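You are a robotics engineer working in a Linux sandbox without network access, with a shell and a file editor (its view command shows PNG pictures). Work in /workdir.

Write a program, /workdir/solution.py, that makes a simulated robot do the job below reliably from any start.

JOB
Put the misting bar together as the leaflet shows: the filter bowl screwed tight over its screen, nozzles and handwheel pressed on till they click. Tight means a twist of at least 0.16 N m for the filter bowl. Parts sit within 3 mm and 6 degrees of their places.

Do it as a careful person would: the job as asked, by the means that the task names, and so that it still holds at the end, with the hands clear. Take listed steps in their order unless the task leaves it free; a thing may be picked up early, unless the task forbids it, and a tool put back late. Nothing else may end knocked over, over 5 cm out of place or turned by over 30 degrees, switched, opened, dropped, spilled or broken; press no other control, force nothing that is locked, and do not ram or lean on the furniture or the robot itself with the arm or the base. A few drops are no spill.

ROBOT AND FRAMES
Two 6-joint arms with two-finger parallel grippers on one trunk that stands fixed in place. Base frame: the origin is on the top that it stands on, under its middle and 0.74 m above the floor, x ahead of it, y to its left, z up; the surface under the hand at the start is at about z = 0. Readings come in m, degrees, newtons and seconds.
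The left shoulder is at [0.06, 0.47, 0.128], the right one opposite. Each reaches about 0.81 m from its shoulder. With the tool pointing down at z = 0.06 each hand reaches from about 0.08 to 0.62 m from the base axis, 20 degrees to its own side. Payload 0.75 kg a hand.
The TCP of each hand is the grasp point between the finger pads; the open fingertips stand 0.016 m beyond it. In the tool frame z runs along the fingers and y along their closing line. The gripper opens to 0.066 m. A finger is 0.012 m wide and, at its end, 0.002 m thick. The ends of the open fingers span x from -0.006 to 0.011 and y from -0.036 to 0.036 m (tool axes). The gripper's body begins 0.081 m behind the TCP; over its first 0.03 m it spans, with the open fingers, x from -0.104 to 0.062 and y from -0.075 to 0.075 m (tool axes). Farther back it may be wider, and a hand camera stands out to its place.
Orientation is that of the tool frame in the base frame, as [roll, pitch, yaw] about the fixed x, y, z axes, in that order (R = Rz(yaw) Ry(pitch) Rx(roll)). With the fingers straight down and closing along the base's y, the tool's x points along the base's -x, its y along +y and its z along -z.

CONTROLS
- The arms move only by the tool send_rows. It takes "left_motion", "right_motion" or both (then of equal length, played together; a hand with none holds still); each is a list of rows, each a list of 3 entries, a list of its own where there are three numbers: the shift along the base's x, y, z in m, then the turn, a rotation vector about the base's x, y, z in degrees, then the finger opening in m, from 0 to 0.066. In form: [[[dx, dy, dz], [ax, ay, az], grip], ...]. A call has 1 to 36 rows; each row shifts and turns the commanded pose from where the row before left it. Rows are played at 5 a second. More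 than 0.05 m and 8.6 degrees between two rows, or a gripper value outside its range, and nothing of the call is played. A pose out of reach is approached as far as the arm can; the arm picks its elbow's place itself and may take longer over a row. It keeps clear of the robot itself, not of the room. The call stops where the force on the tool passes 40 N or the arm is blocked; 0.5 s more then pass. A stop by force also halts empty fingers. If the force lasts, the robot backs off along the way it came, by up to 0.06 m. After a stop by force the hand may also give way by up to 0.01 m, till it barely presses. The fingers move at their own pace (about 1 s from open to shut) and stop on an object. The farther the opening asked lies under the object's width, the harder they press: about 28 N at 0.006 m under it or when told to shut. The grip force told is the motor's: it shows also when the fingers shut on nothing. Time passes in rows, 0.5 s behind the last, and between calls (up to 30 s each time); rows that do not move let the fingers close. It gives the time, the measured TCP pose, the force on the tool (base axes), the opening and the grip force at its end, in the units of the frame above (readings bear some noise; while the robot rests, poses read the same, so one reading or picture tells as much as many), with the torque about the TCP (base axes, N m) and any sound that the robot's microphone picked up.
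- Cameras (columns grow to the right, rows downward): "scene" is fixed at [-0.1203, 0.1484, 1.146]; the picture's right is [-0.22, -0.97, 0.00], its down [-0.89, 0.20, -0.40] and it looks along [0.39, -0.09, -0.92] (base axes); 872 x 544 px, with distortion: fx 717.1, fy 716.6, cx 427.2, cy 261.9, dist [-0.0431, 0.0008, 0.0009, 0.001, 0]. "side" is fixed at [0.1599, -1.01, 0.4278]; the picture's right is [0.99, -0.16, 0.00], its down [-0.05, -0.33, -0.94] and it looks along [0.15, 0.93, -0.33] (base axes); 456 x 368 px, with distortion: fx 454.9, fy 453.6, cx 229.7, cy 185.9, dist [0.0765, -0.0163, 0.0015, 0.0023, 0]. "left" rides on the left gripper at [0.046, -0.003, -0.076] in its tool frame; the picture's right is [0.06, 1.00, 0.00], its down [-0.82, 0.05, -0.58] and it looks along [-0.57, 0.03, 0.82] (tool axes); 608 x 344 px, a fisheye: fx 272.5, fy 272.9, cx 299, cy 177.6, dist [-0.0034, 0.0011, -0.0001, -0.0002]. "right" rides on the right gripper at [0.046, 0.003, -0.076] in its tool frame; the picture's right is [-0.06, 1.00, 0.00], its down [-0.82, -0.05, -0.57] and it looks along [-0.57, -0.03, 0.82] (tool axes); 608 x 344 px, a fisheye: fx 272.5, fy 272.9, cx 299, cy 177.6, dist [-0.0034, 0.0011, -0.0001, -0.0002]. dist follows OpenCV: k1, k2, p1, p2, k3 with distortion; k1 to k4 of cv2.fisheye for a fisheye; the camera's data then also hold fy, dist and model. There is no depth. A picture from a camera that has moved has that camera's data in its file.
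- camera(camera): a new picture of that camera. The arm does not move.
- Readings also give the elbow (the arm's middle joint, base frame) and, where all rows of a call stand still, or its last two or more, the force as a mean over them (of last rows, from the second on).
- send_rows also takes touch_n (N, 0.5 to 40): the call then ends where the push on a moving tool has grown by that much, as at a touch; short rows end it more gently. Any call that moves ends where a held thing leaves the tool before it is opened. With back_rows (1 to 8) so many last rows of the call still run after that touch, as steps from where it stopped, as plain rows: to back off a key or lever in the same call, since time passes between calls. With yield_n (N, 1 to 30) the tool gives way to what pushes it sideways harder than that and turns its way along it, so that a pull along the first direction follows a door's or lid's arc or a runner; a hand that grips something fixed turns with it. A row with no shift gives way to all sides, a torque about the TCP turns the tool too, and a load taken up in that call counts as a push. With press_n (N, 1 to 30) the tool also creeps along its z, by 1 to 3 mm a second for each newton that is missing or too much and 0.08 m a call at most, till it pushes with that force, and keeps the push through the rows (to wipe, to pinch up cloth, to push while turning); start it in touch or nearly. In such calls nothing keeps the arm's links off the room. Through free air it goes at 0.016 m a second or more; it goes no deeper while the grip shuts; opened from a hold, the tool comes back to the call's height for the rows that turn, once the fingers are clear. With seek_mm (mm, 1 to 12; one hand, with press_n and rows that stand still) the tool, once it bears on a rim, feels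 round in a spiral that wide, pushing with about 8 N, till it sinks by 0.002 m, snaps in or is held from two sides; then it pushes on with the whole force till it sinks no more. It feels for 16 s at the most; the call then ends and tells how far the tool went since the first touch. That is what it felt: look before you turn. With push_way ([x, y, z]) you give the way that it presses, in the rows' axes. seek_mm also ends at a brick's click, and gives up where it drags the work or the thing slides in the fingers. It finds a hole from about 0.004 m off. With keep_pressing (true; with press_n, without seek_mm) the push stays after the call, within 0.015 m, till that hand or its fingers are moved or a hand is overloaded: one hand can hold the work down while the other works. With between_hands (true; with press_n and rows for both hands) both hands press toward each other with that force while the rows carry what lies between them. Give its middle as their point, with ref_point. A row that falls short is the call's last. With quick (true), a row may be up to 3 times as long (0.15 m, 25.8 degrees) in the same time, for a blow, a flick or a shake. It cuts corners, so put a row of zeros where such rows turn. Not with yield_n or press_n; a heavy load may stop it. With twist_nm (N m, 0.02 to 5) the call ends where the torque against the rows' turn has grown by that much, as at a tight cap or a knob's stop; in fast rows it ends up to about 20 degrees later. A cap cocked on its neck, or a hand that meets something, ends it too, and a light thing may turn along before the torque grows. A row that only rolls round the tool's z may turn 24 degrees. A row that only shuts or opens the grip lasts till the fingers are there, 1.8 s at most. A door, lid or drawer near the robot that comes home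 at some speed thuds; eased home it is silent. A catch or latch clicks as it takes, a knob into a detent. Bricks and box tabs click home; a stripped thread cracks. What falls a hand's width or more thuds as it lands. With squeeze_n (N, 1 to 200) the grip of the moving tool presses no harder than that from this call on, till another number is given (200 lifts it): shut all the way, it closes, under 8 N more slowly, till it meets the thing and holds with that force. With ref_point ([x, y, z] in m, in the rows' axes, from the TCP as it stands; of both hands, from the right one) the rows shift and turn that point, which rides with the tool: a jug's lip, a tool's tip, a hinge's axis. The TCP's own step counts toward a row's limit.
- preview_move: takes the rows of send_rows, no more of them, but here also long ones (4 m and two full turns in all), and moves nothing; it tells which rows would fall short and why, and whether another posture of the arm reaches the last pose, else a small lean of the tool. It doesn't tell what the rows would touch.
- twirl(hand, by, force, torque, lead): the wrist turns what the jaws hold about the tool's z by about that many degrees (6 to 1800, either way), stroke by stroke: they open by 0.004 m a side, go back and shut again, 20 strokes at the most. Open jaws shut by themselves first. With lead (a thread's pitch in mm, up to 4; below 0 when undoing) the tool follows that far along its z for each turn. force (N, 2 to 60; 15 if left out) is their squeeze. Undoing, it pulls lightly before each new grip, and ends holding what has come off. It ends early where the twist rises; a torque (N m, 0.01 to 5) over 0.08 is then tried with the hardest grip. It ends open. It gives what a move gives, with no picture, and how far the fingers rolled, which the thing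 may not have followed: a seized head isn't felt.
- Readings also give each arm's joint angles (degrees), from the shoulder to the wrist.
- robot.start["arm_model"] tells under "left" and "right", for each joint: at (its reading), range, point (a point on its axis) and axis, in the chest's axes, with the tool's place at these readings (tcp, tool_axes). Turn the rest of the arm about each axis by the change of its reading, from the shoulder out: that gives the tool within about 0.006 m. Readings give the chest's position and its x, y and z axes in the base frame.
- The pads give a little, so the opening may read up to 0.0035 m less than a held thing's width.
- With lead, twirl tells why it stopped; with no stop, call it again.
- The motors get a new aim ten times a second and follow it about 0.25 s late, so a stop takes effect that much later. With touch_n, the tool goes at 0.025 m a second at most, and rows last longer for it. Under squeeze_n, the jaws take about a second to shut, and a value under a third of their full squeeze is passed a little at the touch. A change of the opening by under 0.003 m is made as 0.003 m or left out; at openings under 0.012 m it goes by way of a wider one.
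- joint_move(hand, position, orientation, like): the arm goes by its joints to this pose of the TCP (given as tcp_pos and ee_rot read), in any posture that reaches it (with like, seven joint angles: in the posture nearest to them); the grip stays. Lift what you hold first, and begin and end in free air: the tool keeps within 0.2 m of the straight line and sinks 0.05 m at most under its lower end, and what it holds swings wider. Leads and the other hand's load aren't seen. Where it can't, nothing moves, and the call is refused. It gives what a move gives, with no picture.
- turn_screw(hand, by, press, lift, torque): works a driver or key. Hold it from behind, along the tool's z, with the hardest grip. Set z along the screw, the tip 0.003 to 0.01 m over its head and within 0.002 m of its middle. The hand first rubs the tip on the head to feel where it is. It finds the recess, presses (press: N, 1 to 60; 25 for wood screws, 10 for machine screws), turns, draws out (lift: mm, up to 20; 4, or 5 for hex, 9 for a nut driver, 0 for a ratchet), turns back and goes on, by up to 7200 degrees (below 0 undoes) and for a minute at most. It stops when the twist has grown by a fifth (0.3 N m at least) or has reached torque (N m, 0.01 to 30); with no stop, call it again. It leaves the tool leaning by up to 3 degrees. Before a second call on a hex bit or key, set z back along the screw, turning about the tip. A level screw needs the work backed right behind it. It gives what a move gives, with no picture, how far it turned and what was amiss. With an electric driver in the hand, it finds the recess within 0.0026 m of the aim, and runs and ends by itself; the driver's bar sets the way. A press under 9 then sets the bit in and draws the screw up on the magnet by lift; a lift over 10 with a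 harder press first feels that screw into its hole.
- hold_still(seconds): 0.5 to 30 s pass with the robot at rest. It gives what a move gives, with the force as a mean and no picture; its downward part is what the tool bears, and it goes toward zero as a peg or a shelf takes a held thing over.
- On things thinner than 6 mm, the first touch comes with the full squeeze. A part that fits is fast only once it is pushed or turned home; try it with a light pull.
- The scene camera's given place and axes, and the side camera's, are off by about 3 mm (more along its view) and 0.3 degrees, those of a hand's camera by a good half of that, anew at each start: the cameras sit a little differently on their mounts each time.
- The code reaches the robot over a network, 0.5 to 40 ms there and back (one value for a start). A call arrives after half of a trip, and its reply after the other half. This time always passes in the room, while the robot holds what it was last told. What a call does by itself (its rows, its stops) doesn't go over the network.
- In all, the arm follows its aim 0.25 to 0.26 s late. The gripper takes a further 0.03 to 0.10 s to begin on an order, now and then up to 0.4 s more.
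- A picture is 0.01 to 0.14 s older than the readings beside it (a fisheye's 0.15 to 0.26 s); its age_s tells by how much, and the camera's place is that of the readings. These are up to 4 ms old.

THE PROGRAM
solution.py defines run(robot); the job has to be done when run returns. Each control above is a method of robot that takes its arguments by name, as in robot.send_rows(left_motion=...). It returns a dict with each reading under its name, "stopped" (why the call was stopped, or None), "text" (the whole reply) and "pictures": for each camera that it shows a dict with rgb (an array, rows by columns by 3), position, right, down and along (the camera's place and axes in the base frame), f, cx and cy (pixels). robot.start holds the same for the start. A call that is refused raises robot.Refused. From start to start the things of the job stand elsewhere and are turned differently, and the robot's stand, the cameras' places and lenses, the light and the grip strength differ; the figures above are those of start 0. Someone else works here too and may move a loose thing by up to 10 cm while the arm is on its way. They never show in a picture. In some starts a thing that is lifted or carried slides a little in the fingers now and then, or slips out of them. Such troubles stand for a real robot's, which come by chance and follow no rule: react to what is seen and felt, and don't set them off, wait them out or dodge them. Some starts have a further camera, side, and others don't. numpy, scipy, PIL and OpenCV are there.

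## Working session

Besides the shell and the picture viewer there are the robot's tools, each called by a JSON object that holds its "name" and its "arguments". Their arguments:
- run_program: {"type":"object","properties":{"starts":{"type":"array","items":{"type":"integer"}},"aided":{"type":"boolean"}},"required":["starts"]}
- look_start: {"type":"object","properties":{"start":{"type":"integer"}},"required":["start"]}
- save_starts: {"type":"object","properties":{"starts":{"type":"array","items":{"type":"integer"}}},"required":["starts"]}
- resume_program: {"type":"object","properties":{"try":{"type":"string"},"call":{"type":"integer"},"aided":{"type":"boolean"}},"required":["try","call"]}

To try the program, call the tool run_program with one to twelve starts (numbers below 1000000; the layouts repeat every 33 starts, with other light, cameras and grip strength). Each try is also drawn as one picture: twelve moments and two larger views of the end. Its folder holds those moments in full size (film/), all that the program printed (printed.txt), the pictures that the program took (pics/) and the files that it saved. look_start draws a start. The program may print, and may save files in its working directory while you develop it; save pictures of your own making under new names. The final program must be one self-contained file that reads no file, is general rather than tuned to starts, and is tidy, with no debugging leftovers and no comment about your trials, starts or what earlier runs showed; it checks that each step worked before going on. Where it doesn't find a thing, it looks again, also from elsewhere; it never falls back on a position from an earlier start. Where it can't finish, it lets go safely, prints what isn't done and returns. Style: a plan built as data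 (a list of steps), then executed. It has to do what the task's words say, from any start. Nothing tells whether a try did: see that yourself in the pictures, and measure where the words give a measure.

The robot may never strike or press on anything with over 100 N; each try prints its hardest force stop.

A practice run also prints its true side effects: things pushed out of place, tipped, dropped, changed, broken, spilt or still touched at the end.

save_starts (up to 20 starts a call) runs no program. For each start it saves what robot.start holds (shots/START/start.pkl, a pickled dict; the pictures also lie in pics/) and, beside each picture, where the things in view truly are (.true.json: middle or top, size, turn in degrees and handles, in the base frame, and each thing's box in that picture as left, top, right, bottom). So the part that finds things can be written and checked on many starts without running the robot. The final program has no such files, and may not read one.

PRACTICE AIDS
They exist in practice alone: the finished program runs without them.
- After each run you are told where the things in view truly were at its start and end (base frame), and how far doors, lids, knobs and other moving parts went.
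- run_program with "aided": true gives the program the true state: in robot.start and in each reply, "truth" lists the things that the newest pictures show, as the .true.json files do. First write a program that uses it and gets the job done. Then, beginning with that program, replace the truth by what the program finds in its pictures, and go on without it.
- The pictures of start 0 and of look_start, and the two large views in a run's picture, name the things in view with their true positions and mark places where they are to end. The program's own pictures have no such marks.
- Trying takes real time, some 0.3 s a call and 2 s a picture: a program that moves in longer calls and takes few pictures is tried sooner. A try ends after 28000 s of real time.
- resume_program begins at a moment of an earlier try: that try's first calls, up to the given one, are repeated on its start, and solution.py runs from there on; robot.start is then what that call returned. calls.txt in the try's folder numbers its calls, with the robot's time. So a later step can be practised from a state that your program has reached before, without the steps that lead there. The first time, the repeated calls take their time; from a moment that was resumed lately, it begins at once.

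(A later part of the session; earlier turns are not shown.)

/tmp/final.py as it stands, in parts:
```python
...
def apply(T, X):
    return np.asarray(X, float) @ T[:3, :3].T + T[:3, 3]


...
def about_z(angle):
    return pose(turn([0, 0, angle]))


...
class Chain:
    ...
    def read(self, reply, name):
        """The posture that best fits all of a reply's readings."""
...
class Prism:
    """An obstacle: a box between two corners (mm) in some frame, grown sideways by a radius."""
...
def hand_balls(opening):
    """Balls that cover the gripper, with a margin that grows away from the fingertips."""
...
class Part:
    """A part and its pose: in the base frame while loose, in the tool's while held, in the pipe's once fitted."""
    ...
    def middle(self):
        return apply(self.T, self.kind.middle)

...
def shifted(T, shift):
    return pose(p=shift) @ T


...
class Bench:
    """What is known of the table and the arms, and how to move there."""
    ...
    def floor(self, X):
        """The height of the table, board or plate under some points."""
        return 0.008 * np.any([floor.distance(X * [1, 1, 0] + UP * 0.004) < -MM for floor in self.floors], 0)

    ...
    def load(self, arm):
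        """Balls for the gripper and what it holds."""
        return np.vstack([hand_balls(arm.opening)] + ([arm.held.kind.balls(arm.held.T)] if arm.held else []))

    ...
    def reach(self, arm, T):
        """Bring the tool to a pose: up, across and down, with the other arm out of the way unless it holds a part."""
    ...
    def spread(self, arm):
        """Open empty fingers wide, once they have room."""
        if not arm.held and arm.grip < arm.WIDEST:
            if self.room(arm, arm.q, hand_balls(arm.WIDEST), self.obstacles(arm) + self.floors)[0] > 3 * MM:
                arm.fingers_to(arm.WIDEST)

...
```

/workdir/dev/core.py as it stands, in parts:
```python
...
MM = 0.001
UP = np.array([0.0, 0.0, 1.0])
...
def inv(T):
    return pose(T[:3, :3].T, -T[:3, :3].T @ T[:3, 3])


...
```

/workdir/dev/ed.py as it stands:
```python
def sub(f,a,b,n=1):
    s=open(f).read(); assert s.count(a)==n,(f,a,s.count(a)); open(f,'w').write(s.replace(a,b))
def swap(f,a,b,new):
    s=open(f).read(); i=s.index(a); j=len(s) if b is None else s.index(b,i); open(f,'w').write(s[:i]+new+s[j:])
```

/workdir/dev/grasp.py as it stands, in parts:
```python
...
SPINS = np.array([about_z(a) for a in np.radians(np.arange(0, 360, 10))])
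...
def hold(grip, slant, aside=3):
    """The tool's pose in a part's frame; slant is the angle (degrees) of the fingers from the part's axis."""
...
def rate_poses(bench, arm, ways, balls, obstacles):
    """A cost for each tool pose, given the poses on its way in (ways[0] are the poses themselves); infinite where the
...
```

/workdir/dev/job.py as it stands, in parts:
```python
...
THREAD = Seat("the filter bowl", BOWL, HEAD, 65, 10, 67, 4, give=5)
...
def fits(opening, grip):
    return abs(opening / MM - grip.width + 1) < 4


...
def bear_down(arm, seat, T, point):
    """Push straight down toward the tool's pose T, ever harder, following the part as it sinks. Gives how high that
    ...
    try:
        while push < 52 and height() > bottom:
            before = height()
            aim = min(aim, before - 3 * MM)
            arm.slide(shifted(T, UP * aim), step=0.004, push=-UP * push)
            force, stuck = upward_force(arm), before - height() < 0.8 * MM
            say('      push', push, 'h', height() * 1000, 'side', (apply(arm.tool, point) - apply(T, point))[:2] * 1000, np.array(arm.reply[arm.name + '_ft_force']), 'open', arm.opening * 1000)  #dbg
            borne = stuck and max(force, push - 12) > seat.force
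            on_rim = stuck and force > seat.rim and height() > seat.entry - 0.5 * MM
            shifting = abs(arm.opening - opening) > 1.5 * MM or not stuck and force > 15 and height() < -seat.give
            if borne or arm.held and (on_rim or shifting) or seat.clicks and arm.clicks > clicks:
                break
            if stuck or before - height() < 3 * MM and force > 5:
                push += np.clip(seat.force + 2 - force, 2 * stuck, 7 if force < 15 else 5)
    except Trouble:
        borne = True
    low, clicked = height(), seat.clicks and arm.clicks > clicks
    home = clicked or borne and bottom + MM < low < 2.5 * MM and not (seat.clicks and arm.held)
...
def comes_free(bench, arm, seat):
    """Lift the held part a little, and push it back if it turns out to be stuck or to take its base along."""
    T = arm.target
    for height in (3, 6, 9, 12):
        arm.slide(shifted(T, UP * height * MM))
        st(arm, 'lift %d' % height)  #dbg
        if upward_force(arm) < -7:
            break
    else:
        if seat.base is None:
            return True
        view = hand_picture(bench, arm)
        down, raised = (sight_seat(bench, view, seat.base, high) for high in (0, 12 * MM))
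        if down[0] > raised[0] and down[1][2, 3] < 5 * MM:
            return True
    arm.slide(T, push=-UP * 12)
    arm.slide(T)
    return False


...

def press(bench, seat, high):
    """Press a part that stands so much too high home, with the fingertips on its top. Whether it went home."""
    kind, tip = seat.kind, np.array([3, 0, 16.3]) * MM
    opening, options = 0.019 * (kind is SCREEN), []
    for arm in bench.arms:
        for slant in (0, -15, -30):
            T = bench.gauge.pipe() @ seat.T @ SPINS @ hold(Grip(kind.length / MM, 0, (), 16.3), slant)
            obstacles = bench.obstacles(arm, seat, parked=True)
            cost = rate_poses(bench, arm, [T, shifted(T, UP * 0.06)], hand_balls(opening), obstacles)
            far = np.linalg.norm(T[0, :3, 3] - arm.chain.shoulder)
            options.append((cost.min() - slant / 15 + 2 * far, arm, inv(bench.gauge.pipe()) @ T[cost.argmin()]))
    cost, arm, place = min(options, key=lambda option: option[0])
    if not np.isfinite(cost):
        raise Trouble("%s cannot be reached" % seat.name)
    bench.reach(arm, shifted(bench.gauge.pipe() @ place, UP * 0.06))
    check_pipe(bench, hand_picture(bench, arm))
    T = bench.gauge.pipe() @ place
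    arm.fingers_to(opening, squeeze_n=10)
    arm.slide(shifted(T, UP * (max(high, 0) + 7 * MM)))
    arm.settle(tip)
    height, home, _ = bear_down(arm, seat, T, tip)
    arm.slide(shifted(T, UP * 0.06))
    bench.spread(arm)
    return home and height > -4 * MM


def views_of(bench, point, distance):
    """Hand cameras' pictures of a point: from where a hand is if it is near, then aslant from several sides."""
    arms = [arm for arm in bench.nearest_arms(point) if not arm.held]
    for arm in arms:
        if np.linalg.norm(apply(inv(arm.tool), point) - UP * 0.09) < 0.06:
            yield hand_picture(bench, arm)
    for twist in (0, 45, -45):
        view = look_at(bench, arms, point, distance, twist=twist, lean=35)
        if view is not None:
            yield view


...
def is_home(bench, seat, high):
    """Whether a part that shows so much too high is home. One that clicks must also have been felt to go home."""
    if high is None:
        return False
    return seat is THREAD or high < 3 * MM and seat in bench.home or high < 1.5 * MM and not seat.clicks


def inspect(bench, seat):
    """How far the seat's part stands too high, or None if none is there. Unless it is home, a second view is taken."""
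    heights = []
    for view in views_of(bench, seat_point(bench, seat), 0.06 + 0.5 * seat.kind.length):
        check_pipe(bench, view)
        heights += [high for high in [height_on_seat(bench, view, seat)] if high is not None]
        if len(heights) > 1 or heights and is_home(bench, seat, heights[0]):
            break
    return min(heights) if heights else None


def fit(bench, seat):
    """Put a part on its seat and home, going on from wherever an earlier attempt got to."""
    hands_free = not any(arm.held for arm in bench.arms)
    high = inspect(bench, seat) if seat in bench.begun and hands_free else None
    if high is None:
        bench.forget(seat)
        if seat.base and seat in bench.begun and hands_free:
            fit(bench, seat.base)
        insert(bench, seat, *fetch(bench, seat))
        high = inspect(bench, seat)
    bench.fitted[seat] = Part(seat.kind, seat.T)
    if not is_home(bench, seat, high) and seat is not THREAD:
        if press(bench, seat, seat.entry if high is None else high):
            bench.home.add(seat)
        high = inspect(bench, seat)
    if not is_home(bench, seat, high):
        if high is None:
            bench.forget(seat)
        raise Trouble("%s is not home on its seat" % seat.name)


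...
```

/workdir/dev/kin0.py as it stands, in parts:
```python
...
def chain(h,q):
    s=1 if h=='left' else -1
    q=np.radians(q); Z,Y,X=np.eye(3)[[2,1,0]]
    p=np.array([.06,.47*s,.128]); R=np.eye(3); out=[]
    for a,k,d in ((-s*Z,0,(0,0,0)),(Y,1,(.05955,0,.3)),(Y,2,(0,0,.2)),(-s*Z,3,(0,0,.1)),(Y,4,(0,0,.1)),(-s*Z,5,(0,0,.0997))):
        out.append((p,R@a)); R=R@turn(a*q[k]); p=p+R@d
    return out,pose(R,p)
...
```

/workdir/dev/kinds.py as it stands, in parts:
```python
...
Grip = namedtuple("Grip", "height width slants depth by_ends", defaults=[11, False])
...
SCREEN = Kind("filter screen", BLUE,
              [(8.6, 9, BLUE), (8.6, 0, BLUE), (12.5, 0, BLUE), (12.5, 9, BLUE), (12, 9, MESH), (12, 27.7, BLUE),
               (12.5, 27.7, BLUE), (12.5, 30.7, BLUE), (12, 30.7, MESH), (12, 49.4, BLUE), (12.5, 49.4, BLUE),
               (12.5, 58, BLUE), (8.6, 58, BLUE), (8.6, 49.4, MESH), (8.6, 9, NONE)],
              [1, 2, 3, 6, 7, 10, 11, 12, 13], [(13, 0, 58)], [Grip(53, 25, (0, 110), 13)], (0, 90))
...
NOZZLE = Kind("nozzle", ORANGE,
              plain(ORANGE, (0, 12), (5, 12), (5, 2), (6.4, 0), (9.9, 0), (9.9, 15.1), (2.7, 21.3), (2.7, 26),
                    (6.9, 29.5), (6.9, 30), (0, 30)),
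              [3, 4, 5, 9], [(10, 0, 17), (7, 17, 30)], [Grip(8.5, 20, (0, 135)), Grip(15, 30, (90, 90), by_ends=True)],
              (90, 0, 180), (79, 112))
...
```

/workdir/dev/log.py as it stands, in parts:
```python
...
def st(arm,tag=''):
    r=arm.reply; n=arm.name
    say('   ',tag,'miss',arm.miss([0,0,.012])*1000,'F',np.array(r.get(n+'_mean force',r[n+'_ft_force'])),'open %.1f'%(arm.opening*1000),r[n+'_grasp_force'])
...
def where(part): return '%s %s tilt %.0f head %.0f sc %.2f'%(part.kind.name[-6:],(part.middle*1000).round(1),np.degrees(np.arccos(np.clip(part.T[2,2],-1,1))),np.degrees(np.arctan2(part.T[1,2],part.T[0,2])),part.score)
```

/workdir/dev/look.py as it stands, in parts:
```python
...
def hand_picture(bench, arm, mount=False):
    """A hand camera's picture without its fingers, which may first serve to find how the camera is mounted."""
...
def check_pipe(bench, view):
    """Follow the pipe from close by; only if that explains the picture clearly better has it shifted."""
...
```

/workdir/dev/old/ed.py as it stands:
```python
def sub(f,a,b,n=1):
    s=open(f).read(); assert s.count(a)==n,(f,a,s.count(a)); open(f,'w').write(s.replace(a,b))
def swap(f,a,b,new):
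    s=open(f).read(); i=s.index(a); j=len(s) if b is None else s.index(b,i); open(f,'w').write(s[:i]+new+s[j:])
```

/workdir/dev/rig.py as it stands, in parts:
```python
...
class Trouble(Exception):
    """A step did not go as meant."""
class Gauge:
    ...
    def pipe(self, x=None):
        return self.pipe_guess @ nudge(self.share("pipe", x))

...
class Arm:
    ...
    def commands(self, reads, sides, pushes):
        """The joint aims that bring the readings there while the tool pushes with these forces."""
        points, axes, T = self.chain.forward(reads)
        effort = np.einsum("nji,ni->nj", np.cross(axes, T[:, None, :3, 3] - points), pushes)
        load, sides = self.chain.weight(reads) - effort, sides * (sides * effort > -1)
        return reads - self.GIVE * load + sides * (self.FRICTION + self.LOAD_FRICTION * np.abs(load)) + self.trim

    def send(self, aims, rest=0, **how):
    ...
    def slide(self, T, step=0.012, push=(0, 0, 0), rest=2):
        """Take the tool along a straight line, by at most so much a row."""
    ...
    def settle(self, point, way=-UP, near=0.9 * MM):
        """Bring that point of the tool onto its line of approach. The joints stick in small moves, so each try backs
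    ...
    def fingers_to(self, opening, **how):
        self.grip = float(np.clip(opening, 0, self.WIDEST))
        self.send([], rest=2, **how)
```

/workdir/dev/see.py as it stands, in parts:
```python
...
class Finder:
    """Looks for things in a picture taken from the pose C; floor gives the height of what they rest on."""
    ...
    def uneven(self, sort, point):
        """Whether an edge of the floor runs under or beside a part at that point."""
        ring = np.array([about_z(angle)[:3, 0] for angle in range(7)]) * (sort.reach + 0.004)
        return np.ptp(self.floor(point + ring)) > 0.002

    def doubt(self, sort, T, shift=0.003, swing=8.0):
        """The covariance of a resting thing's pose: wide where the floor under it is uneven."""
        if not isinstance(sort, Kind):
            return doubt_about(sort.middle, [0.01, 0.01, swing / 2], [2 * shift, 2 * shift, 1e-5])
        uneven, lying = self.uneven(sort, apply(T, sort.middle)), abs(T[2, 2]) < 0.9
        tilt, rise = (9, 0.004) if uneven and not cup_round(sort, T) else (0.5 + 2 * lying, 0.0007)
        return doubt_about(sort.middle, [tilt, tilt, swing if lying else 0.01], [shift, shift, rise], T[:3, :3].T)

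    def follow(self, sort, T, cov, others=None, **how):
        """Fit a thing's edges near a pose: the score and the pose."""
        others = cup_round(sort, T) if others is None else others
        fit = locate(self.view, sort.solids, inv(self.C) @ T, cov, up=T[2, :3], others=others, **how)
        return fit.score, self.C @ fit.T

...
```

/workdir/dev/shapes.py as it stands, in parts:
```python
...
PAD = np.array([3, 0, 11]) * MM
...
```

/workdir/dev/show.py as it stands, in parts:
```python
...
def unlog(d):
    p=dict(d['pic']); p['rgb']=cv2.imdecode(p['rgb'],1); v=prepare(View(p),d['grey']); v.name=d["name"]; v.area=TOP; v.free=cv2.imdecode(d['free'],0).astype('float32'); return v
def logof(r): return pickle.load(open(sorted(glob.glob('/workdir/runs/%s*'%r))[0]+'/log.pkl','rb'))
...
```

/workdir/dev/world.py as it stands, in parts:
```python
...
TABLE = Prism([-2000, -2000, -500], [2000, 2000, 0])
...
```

View /workdir/dev/a.png

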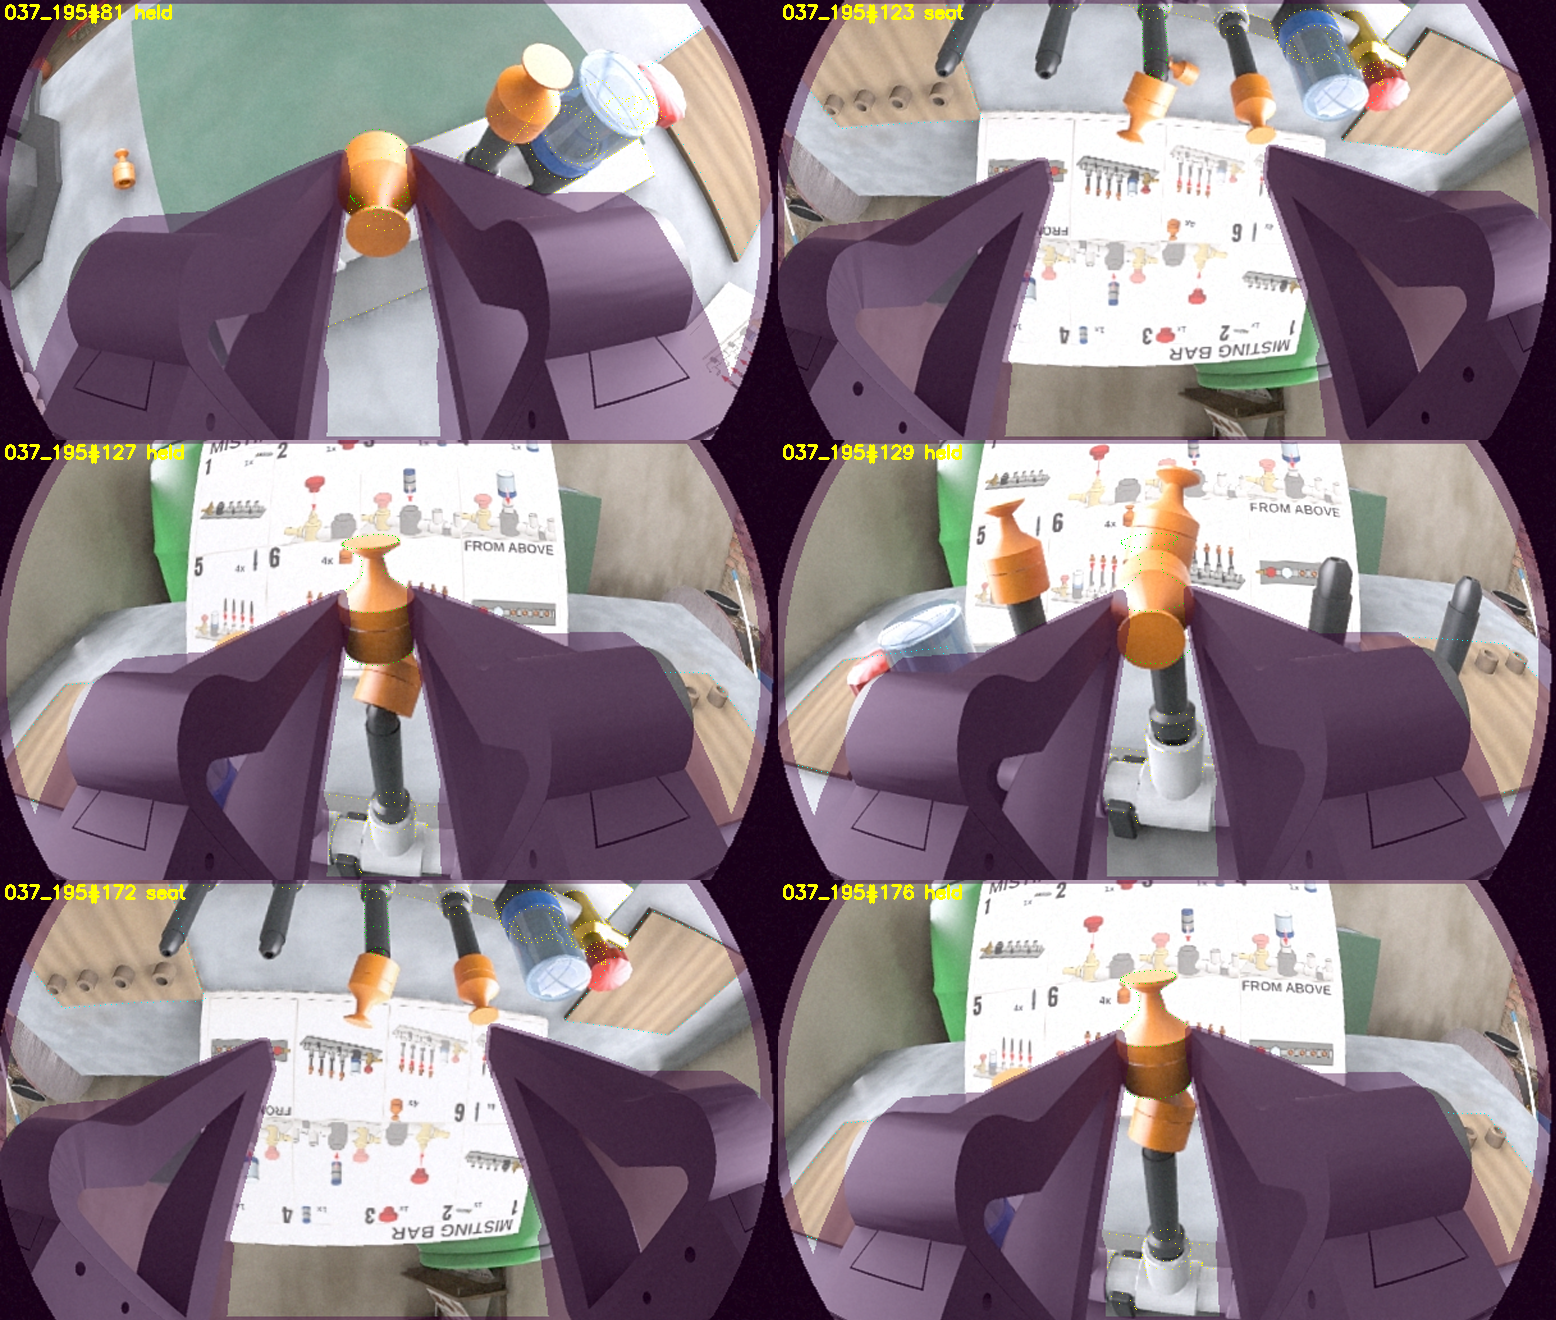

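```bash
cd /workdir/dev; grep -n "uneven" *.py | grep -v "^t_\|^e[0-9]"; sed -n '/def uneven/,/def doubt/p' see.py; sed -n '/def examine/,/def cloth/p' see.py; sed -n '1,75p' kin.py
```

```text
see.py:186:    def uneven(self, sort, point):
see.py:192:        """The covariance of a resting thing's pose: wide where the floor under it is uneven."""
see.py:195:        uneven, lying = self.uneven(sort, apply(T, sort.middle)), abs(T[2, 2]) < 0.9
see.py:196:        tilt, rise = (9, 0.004) if uneven and not cup_round(sort, T) else (0.5 + 2 * lying, 0.0007)
see.py:219:            rests = sort.rests + (sort.propped if self.uneven(sort, seed) else [])
    def uneven(self, sort, point):
        """Whether an edge of the floor runs under or beside a part at that point."""
        ring = np.array([about_z(angle)[:3, 0] for angle in range(7)]) * (sort.reach + 0.004)
        return np.ptp(self.floor(point + ring)) > 0.002

    def doubt(self, sort, T, shift=0.003, swing=8.0):
    def examine(self, sorts, seed, cell):
        """The sort and pose that best explain the colour round a point of the table."""
        sight, trials = (seed - self.eye) / (seed - self.eye)[2], []
        for sort in sorts:
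            top = min(max(apply(T, sort.middle)[2] for T in sort.rests) + sort.reach, 0.7 * self.eye[2])
            stretch = np.linalg.norm(sight) / (1 - 0.7 * top / self.eye[2])
            slack = int(min(sort.reach * stretch * 0.9 / cell, 30))
            half = min(sort.reach * stretch, 100 * cell) + (slack + 6) * cell
            chart = Chart(self.view, self.C, seed[:2] - half, seed[:2] + half, cell)

            def match(T):
                score, T = chart.match(sort, sort.solids + cup_round(sort, T), self.settled(sort, T), slack)
                return score - min(0.4 * (T[2, 2] - sort.rests[0][2, 2]) ** 2, 0.1), sort, T

            rests = sort.rests + (sort.propped if self.uneven(sort, seed) else [])
            rough = [match(shifted(T, (seed + sight * (apply(T, sort.middle)[2] - seed[2])) * [1, 1, 0]))
                     for T in rests]
            trials += [match(T) for _, _, T in promising(rough)]
        results = []
        for colour_score, sort, T in promising(trials):
            T = self.settled(sort, T)
            edge_score, T = self.follow(sort, T, self.doubt(sort, T), tries=1, draws=400)
            results.append(((colour_score + edge_score) / 2, sort, T))
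            TRACE.append((sort.name, round(T[2, 2], 1), round(colour_score, 2), round(edge_score, 2)))  #dbg
        return max(results, key=lambda r: r[0])
from core import *


def spin(axis, angle):
    return Rotation.from_rotvec(np.multiply.outer(angle, axis)).as_matrix()


def wrap(angle):
    return (angle + np.pi) % (2 * np.pi) - np.pi


class Chain:
    """The kinematics of one arm; joint angles are in radians, one row a posture."""

    def __init__(self, start, name):
        model = start["arm_model"][name]
        point = np.array(model["point"])
        upper = point[3] - point[1]
        self.sense = np.sign(model["axis"][0][2])
        self.shoulder = point[1] + np.round(start["chest position"], 3)
        self.upper, self.fore = np.linalg.norm(upper), np.linalg.norm(point[5] - point[3])
        self.hand = np.linalg.norm(model["tcp"] - point[5])
        heading = self.sense * np.radians(model["at"][0])
        self.crook = np.arctan2(upper[:2] @ [np.cos(heading), np.sin(heading)], upper[2]) - np.radians(model["at"][1])
        self.limits = np.radians(np.delete(model["range"], 2, 0))

    def forward(self, Q):
        """The joints' points and axes, and the tool's poses."""
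        Q = np.atleast_2d(Q)
        roll, pitch = UP * self.sense, np.array([0.0, 1, 0])
        links = [(roll, 0 * UP), (pitch, self.upper * np.array([np.sin(self.crook), 0, np.cos(self.crook)])),
                 (pitch, self.fore * UP), (roll, 0 * UP), (pitch, 0 * UP), (roll, self.hand * UP)]
        R, p = np.tile(np.eye(3), (len(Q), 1, 1)), np.tile(self.shoulder, (len(Q), 1))
        points, axes = [], []
        for angle, (axis, link) in zip(Q.T, links):
            points.append(p)
            axes.append(R @ axis)
            R = R @ spin(axis, angle)
            p = p + R @ link
        T = np.tile(np.eye(4), (len(Q), 1, 1))
        T[:, :3, :3], T[:, :3, 3] = R, p
        return np.stack(points, 1), np.stack(axes, 1), T

    def tool(self, q):
        return self.forward(q)[2][0]

    def jacobian(self, q):
        """Turn and shift of the tool (base axes) for each joint."""
        points, axes, T = (x[0] for x in self.forward(q))
        return np.c_[axes, np.cross(axes, T[:3, 3] - points)].T

    def inverse(self, T):
        """Postures for these tool poses, elbow up and wrist bent down, and the least room any joint has left."""
        T = np.reshape(T, (-1, 4, 4))
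        w = T[:, :3, 3] - self.hand * T[:, :3, 2] - self.shoulder
        heading, far = np.arctan2(w[:, 1], w[:, 0]), np.linalg.norm(w, axis=1)
        bend = np.arccos(np.clip((far ** 2 - self.upper ** 2 - self.fore ** 2) / (2 * self.upper * self.fore), -1, 1))
        lean = np.arccos(w[:, 2] / far) - np.arctan2(self.fore * np.sin(bend), self.upper + self.fore * np.cos(bend))
        W = (spin(UP, heading) @ spin([0, 1, 0], lean + bend)).transpose(0, 2, 1) @ T[:, :3, :3]
        Q = np.stack([self.sense * heading, lean - self.crook, bend + self.crook,
                      self.sense * np.arctan2(W[:, 1, 2], W[:, 0, 2]), np.arccos(np.clip(W[:, 2, 2], -1, 1)),
                      self.sense * np.arctan2(W[:, 2, 1], -W[:, 2, 0])], 1)
        return Q, self.room(Q)

    def room(self, Q):
        """How far (radians) postures keep from the joints' ends, a straight elbow and a straight wrist."""
        lo = np.maximum(self.limits[:, 0], [-9, -9, self.crook + 0.12, -9, 0.15, -9])
        return np.minimum(Q - lo, self.limits[:, 1] - Q).min(-1)

    def weight(self, Q):
        """Roughly the torque of gravity on each joint (N m)."""
        points, axes, T = self.forward(Q)
        masses = [(1, 0.8, (points[:, 1] + points[:, 2]) / 2), (2, 0.55, 0.4 * points[:, 2] + 0.6 * points[:, 4]),
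                  (5, 0.7, points[:, 4] + T[:, :3, :3] @ [-0.02, 0, 0.09])]
        return sum((np.arange(6) <= last) * (np.cross(centre[:, None] - points, -9.81 * mass * UP) * axes).sum(2)
```

```bash
cd /workdir/dev && python3 - <<'E'
from ed import *
sub('see.py','''        """Whether an edge of the floor runs under or beside a part at that point."""
        ring = np.array([about_z(angle)[:3, 0] for angle in range(7)]) * (sort.reach + 0.004)
        return np.ptp(self.floor(point + ring)) > 0.002
''','''        """Whether a part at that point may lean on an edge: the floor near it is higher than some under its middle."""
        ring = np.array([about_z(angle)[:3, 0] for angle in range(7)])
        return self.floor(point + ring * (sort.reach + 0.004)).max() > self.floor(point + ring * 0.006).min()
''')
E
cat > t_pre2.py <<'E'
from show import *
import types
for run,i in (('037_start195',75),('036_start195',107)):
    L=logof(run); d=L[i]; b=types.SimpleNamespace(floors=[TABLE]+[Prism([-110,-100,0],[110,100,8],T) for T in d['boards']]); fl=lambda X:Bench.floor(b,X)
    T=min((T for n,T in d['things'] if n=='nozzle'),key=lambda T:np.linalg.norm(T[:3,3]-[.479,-.29,.018]))
    for e in (L[i],L[i+1]):
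        look=Finder(unlog(e),e['cam'],fl); sc,T=look.follow(NOZZLE,T,look.doubt(NOZZLE,T,0.002,4))
        print(run,e['tag'],look.uneven(NOZZLE,apply(T,NOZZLE.middle)),where(Part(NOZZLE,T,sc)))
E
python3 t_pre2.py; tail -8 ../runs/037_start195/calls.txt | cut -c1-400; grep -h "out of reach" ../runs/037_start195/out.txt | head -3; python3 -c "
import pickle; s=pickle.load(open('../shots/0/start.pkl','rb')); print(s['arm_model']['right']['range'])"; grep -h "lined up" ../runs/03[267]*/out.txt ../runs/02[4-9]*/out.txt | sed 's/.*F \[//; s/\].*//' | awk '{print int($3/2)*2}' | sort -n | uniq -c | tr '\n' ' '
```

```text
037_start195 stock False nozzle [ 479.4 -290.4   18.6] tilt 91 head -77 sc 0.85
037_start195 pre False nozzle [ 479.5 -290.5   18.6] tilt 91 head -77 sc 0.63
036_start195 stock False nozzle [ 479.3 -291.5   19. ] tilt 90 head -77 sc 0.85
036_start195 pre False nozzle [ 479.7 -291.6   18.6] tilt 90 head -78 sc 0.68
809 1660.5 s send_rows
810 1661.9 s send_rows
811 1663.0 s send_rows
812 1665.2 s send_rows
813 1667.5 s send_rows
814 1668.6 s send_rows
815 1669.4 s send_rows
816 1670.1 s send_rows
1668     right hand out of reach, approached as far as the arm can: row 3 (row 3: joint 5 at its end (1 is at the shoulder); short by 0.007 m and 0.0 degrees)
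1668 TROUBLE a pose is out of reach 
1669     right hand out of reach, approached as far as the arm can: row 1 (row 1: joint 5 at its end (1 is at the shoulder); short by 0.02 m and 1.0 degrees)
[[-175.0, 175.0], [-104.0, 70.0], [0.0, 0.0], [2.0, 178.0], [-175.0, 175.0], [-105.0, 126.0], [-175.0, 175.0]]
    690 0       1 2       4 4       3 8       2 10       1 12       1 14       2 16       1 18       1 20       1 22       1 28 
```

```bash
cd /workdir/runs; for f in 03[267]*/out.txt 02[4-9]*/out.txt; do grep -v "pipe " $f | awk -v f=$f '/STEP/{s=$0} /lined up/{t=$0; sub(/.*F \[/,"",t); sub(/\].*/,"",t); split(t,a," "); if(a[3]>3.5 && f!~/195/){print f,s; print $0; n=4; next}} n>0{print; n--}' ; done | cut -c1-120 | tr -s ' '
```

```text
036_start174/out.txt 940 STEP press nozzle 4 on 0 (real 1783 s)
 988 lined up miss [-0.53 -0.51 0.8 ] F [ 1.29 -0.84 9.86] open 18.9 29.1
 990 push 0 h 13.57 side [-0.02 0.44] [ 1.6 -1.5 14.5] open 18.9
 991 push 7.0 h 12.37 side [1.13 0.24] [ 0.6 -1.4 15.1] open 18.9
 992 push 12.0 h 11.85 side [1.53 0.64] [ 1.1 -2. 15.4] open 18.9
 995 held 176 0.05 0.54 [ 8.97 -1.12 -1.84] SLID #102
024_start56/out.txt 700 STEP press nozzle 3 on 0 (real 818 s)
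 745 lined up miss [1.43 0.01 4.33] F [-2.33 -3.43 15.53] open 18.7 25.4
 746 push 0 h 18.79 side [2.33 1.6 ] [-3.2 -6.5 20.3] open 18.7
 749 held 85 0.2 0.48 [-15.42 8.31 3.24] SLID #90
 751 held 85 0.5 0.54 [-2.26 -1.24 2.34] #92
024_start56/out.txt 700 STEP press nozzle 3 on 0 (real 818 s)
 763 lined up miss [ 0.76 -1.45 -2.48] F [-1.02 -1.66 5.58] open 18.7 26.3
 764 push 0 h 11.84 side [2.15 0.4 ] [-2.2 -3.2 13.4] open 18.7
 767 held 85 0.45 0.53 [-7.1 -1.61 2.44] #94
 778 lined up miss [ 0.35 -0.23 -0.34] F [0.04 0.09 0.97] open 18.7 25.6
 780 push 0 h 11.63 side [1.01 1.05] [-1.1 -0.7 6.1] open 18.7
029_start34/out.txt 729 STEP press nozzle 1 on 1 (real 923 s)
 789 lined up miss [-0.24 0.23 1.2 ] F [ 1.05 -0.41 5.11] open 18.8 32.4
 790 push 0 h 15.09 side [-0.07 2.27] [ 1.3 -1. 9. ] open 18.8
 792 push 7.0 h 14.5 side [-0.79 2.43] [ 0.1 0.9 10.7] open 18.8
 795 held 234 0.64 0.64 [-5.7 2.27 -5.04] #85
029_start34/out.txt 729 STEP press nozzle 1 on 1 (real 923 s)
 799 lined up miss [-0.18 -0.21 1.28] F [-0.6 -0.27 5.83] open 18.8 33.1
 800 push 0 h 14.39 side [0.04 1.24] [ 0.5 -0.2 9.2] open 18.8
 801 push 7.0 h 13.99 side [0.22 1.43] [-0.5 0.6 12.1] open 18.8
 804 held 234 0.64 0.64 [-5.87 2.24 -5.19] #87
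029_start34/out.txt 729 STEP press nozzle 1 on 1 (real 923 s)
 810 lined up miss [ 0.1 -0.08 0.84] F [ 0.07 -0.41 5.99] open 18.8 32.9
 811 push 0 h 13.9 side [0.02 1.68] [ 0.8 -0.3 12. ] open 18.8
 812 push 7.0 h 13.67 side [0.07 1.7 ] [ 1.1 1.7 12.7] open 18.8
 815 set down nozzle [140. -60. 9.9] tilt 90 head -140 sc 1.00
 827 held 234 0.45 0.58 [-6.46 0.88 -2.43] #89
```

```bash
cd /workdir/dev && python3 - <<'E'
from ed import *
s=open('job.py').read()
a=s.index('def press(bench'); b=s.index('def views_of')
s=s[:a]+'''def stand_over(bench, seat, grip, opening, spins=SPINS):
    """Bring a hand, opened so far, above a grip on the seat's part. Gives that arm and the tool's pose at the grip."""
    options = []
    for arm in bench.arms:
        for slant in (0, -15, -30):
            T = bench.gauge.pipe() @ seat.T @ spins @ hold(grip, slant)
            obstacles = bench.obstacles(arm, seat, parked=True)
            cost = rate_poses(bench, arm, [T, shifted(T, UP * 0.06)], hand_balls(opening), obstacles)
            far = np.linalg.norm(T[0, :3, 3] - arm.chain.shoulder)
            options.append((cost.min() - slant / 15 + 2 * far, arm, inv(bench.gauge.pipe()) @ T[cost.argmin()]))
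    cost, arm, place = min(options, key=lambda option: option[0])
    if not np.isfinite(cost):
        raise Trouble("%s cannot be reached" % seat.name)
    bench.reach(arm, shifted(bench.gauge.pipe() @ place, UP * 0.06))
    check_pipe(bench, hand_picture(bench, arm))
    arm.fingers_to(opening, squeeze_n=10)
    return arm, bench.gauge.pipe() @ place


def press(bench, seat, high):
    """Press a part that stands so much too high home, with the fingertips on its top. Whether it went home."""
    tip = np.array([3, 0, 16.3]) * MM
    arm, T = stand_over(bench, seat, Grip(seat.kind.length / MM, 0, (), tip[2] / MM), 0.019 * (seat.kind is SCREEN))
    arm.slide(shifted(T, UP * (max(high, 0) + 7 * MM)))
    arm.settle(tip)
    height, home, _ = bear_down(arm, seat, T, tip)
    arm.slide(shifted(T, UP * 0.06))
    bench.spread(arm)
    return home and height > -4 * MM


def true_up(bench, seat):
    """Pinch from two sides over a riser's tip, which straightens a nozzle that hangs askew. Whether one is felt."""
    grip = NOZZLE.grips[0]._replace(height=14)
    for spins in (SPINS[4::18], SPINS[13::18]):
        arm, T = stand_over(bench, seat, grip, 0.05, spins)
        arm.slide(T, step=0.006)
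        arm.settle(PAD, near=1.3 * MM)
        arm.fingers_to(0.012)
        st(arm, 'true up')  #dbg
        felt = fits(arm.opening, grip)
        arm.slide(shifted(T, -UP * 3 * MM))
        st(arm, 'true up')  #dbg
        arm.fingers_to(0.05)
        arm.slide(shifted(T, UP * 0.06))
        bench.spread(arm)
        if not felt:
            return False
    return True


'''+s[b:]
open('job.py','w').write(s)
sub('job.py','''    """How far the seat's part stands too high, or None if none is there. Unless it is home, a second view is taken."""
''','''    """How far the seat's part stands too high, or None if none is there. Unless it is home, a second view is taken;
    a nozzle that does not show is felt for."""
''')
sub('job.py','''    return min(heights) if heights else None
''','''    if not heights and seat.base and true_up(bench, seat):
        return 0 if seat in bench.home else seat.entry
    return min(heights, default=None)
''')
sub('job.py','''    if not is_home(bench, seat, high) and seat is not THREAD:
''','''    if not (is_home(bench, seat, high) or seat is THREAD or seat.base and high is None):
''')
sub('job.py','''        if down[0] > raised[0] and down[1][2, 3] < 5 * MM:
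            return True
''','''        score, offset = max(down, raised, key=lambda sighting: sighting[0])
        if score < 0.35 or offset[2, 3] < 5 * MM:
            return True
''')
sub('job.py','''            on_rim = stuck and force > seat.rim and height() > seat.entry - 0.5 * MM
''','''            on_rim = force > seat.rim and height() > seat.entry + (-0.5 if stuck else 1.5) * MM
''')
sub('rig.py','''        return reads - self.GIVE * load + sides * (self.FRICTION + self.LOAD_FRICTION * np.abs(load)) + self.trim
''','''        aims = reads - self.GIVE * load + sides * (self.FRICTION + self.LOAD_FRICTION * np.abs(load)) + self.trim
        return np.clip(aims, *(self.chain.limits + [0.02, -0.02]).T)
''')
E
cd ../runs; echo "rim rule would stop:"; for f in 03[267]*/out.txt 02[4-9]*/out.txt; do awk -v f=$f '/STEP/{s=$0} / push /&&!/STEP/{h=$5; t=$0; sub(/.*\] \[/,"",t); sub(/\].*/,"",t); split(t,a," "); e=(s~/nozzle/)?12:(s~/riser/)?24.5:(s~/wheel/)?13.5:12; r=(s~/nozzle/)?9:15; if(h>e&&a[3]>r) print f,s}' $f; done | cut -c1-60 | uniq -c; echo "comes_free sightings:"; grep -h -A2 "lift 12" 02[2-9]*/out.txt 032*/out.txt | grep "seat riser" | cut -c1-90; awk '$2>=755 && $2<=768' 037_start195/calls.txt; cat ../dev/lean.py | head -30
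```

```text
rim rule would stop:
      2 036_start174/out.txt  940 STEP press nozzle 4 on 0 (real 178
      1 037_start195/out.txt  701 STEP press nozzle 2 on 0 (real 100
      1 037_start195/out.txt  978 STEP press nozzle 2 on 2 (real 141
      2 037_start195/out.txt 1070 STEP press nozzle 2 on 3 (real 159
      7 037_start195/out.txt 1254 STEP press nozzle 2 on 4 (real 184
      4 037_start195/out.txt 1465 STEP press nozzle 2 on 7 (real 225
      1 024_start56/out.txt  700 STEP press nozzle 3 on 0 (real 818 
      3 026_start68/out.txt  670 STEP press nozzle 1 on 0 (real 815 
      5 029_start34/out.txt  729 STEP press nozzle 1 on 1 (real 923 
comes_free sightings:
372 755.1 s send_rows
373 756.2 s send_rows
374 756.2 s camera
375 757.9 s send_rows
376 759.5 s send_rows
377 761.4 s send_rows
378 763.8 s send_rows
379 765.3 s send_rows
380 765.4 s camera
381 767.0 s send_rows
_bear=bear_down
_n=[0]
def straighten(arm, T, point):
    for _ in range(4):
        miss = (apply(arm.tool, point) - apply(T, point)) * [1, 1, 0]
        say('    STRAIGHT', miss*1000, (apply(arm.tool, point) - apply(T, point))[2]*1000, np.array(arm.reply[arm.name + '_ft_force']))
        if np.linalg.norm(miss) < MM:
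            break
        arm.slide(shifted(arm.target, -0.6 * miss), push=-UP * 3)
def bear_down(arm,seat,T,point):
    low,home=_bear(arm,seat,T,point)
    if seat.kind is NOZZLE and home and arm.held:
        _n[0]+=1
        T0=arm.target
        a=np.random.default_rng(_n[0]+int(abs(arm.robot.start['right_tcp_pos'][0])*1e4)).random()*6.28
        d=np.array([np.cos(a),np.sin(a),0])
        say('    RELEASED',(apply(arm.tool, point) - apply(T, point))*1000)
        arm.slide(shifted(T0,d*0.007),step=0.003)
        say('    LEANT',d,(apply(arm.tool, point) - apply(T, point))*1000,np.array(arm.reply[arm.name + '_ft_force']))
        if _n[0]%2==0:
            arm.slide(T0)
            straighten(arm,T,point)
    return low,home
_run0=run
def run(robot):
    _run0(robot)
    t=robot.camera(camera="scene")["truth"]
    t=t["things"] if isinstance(t,dict) else t
    R=[x for x in t if 'riser' in x['name']]
    for x in sorted([x for x in t if 'nozzle' in x['name']],key=lambda x:-x['centre'][1]):
```

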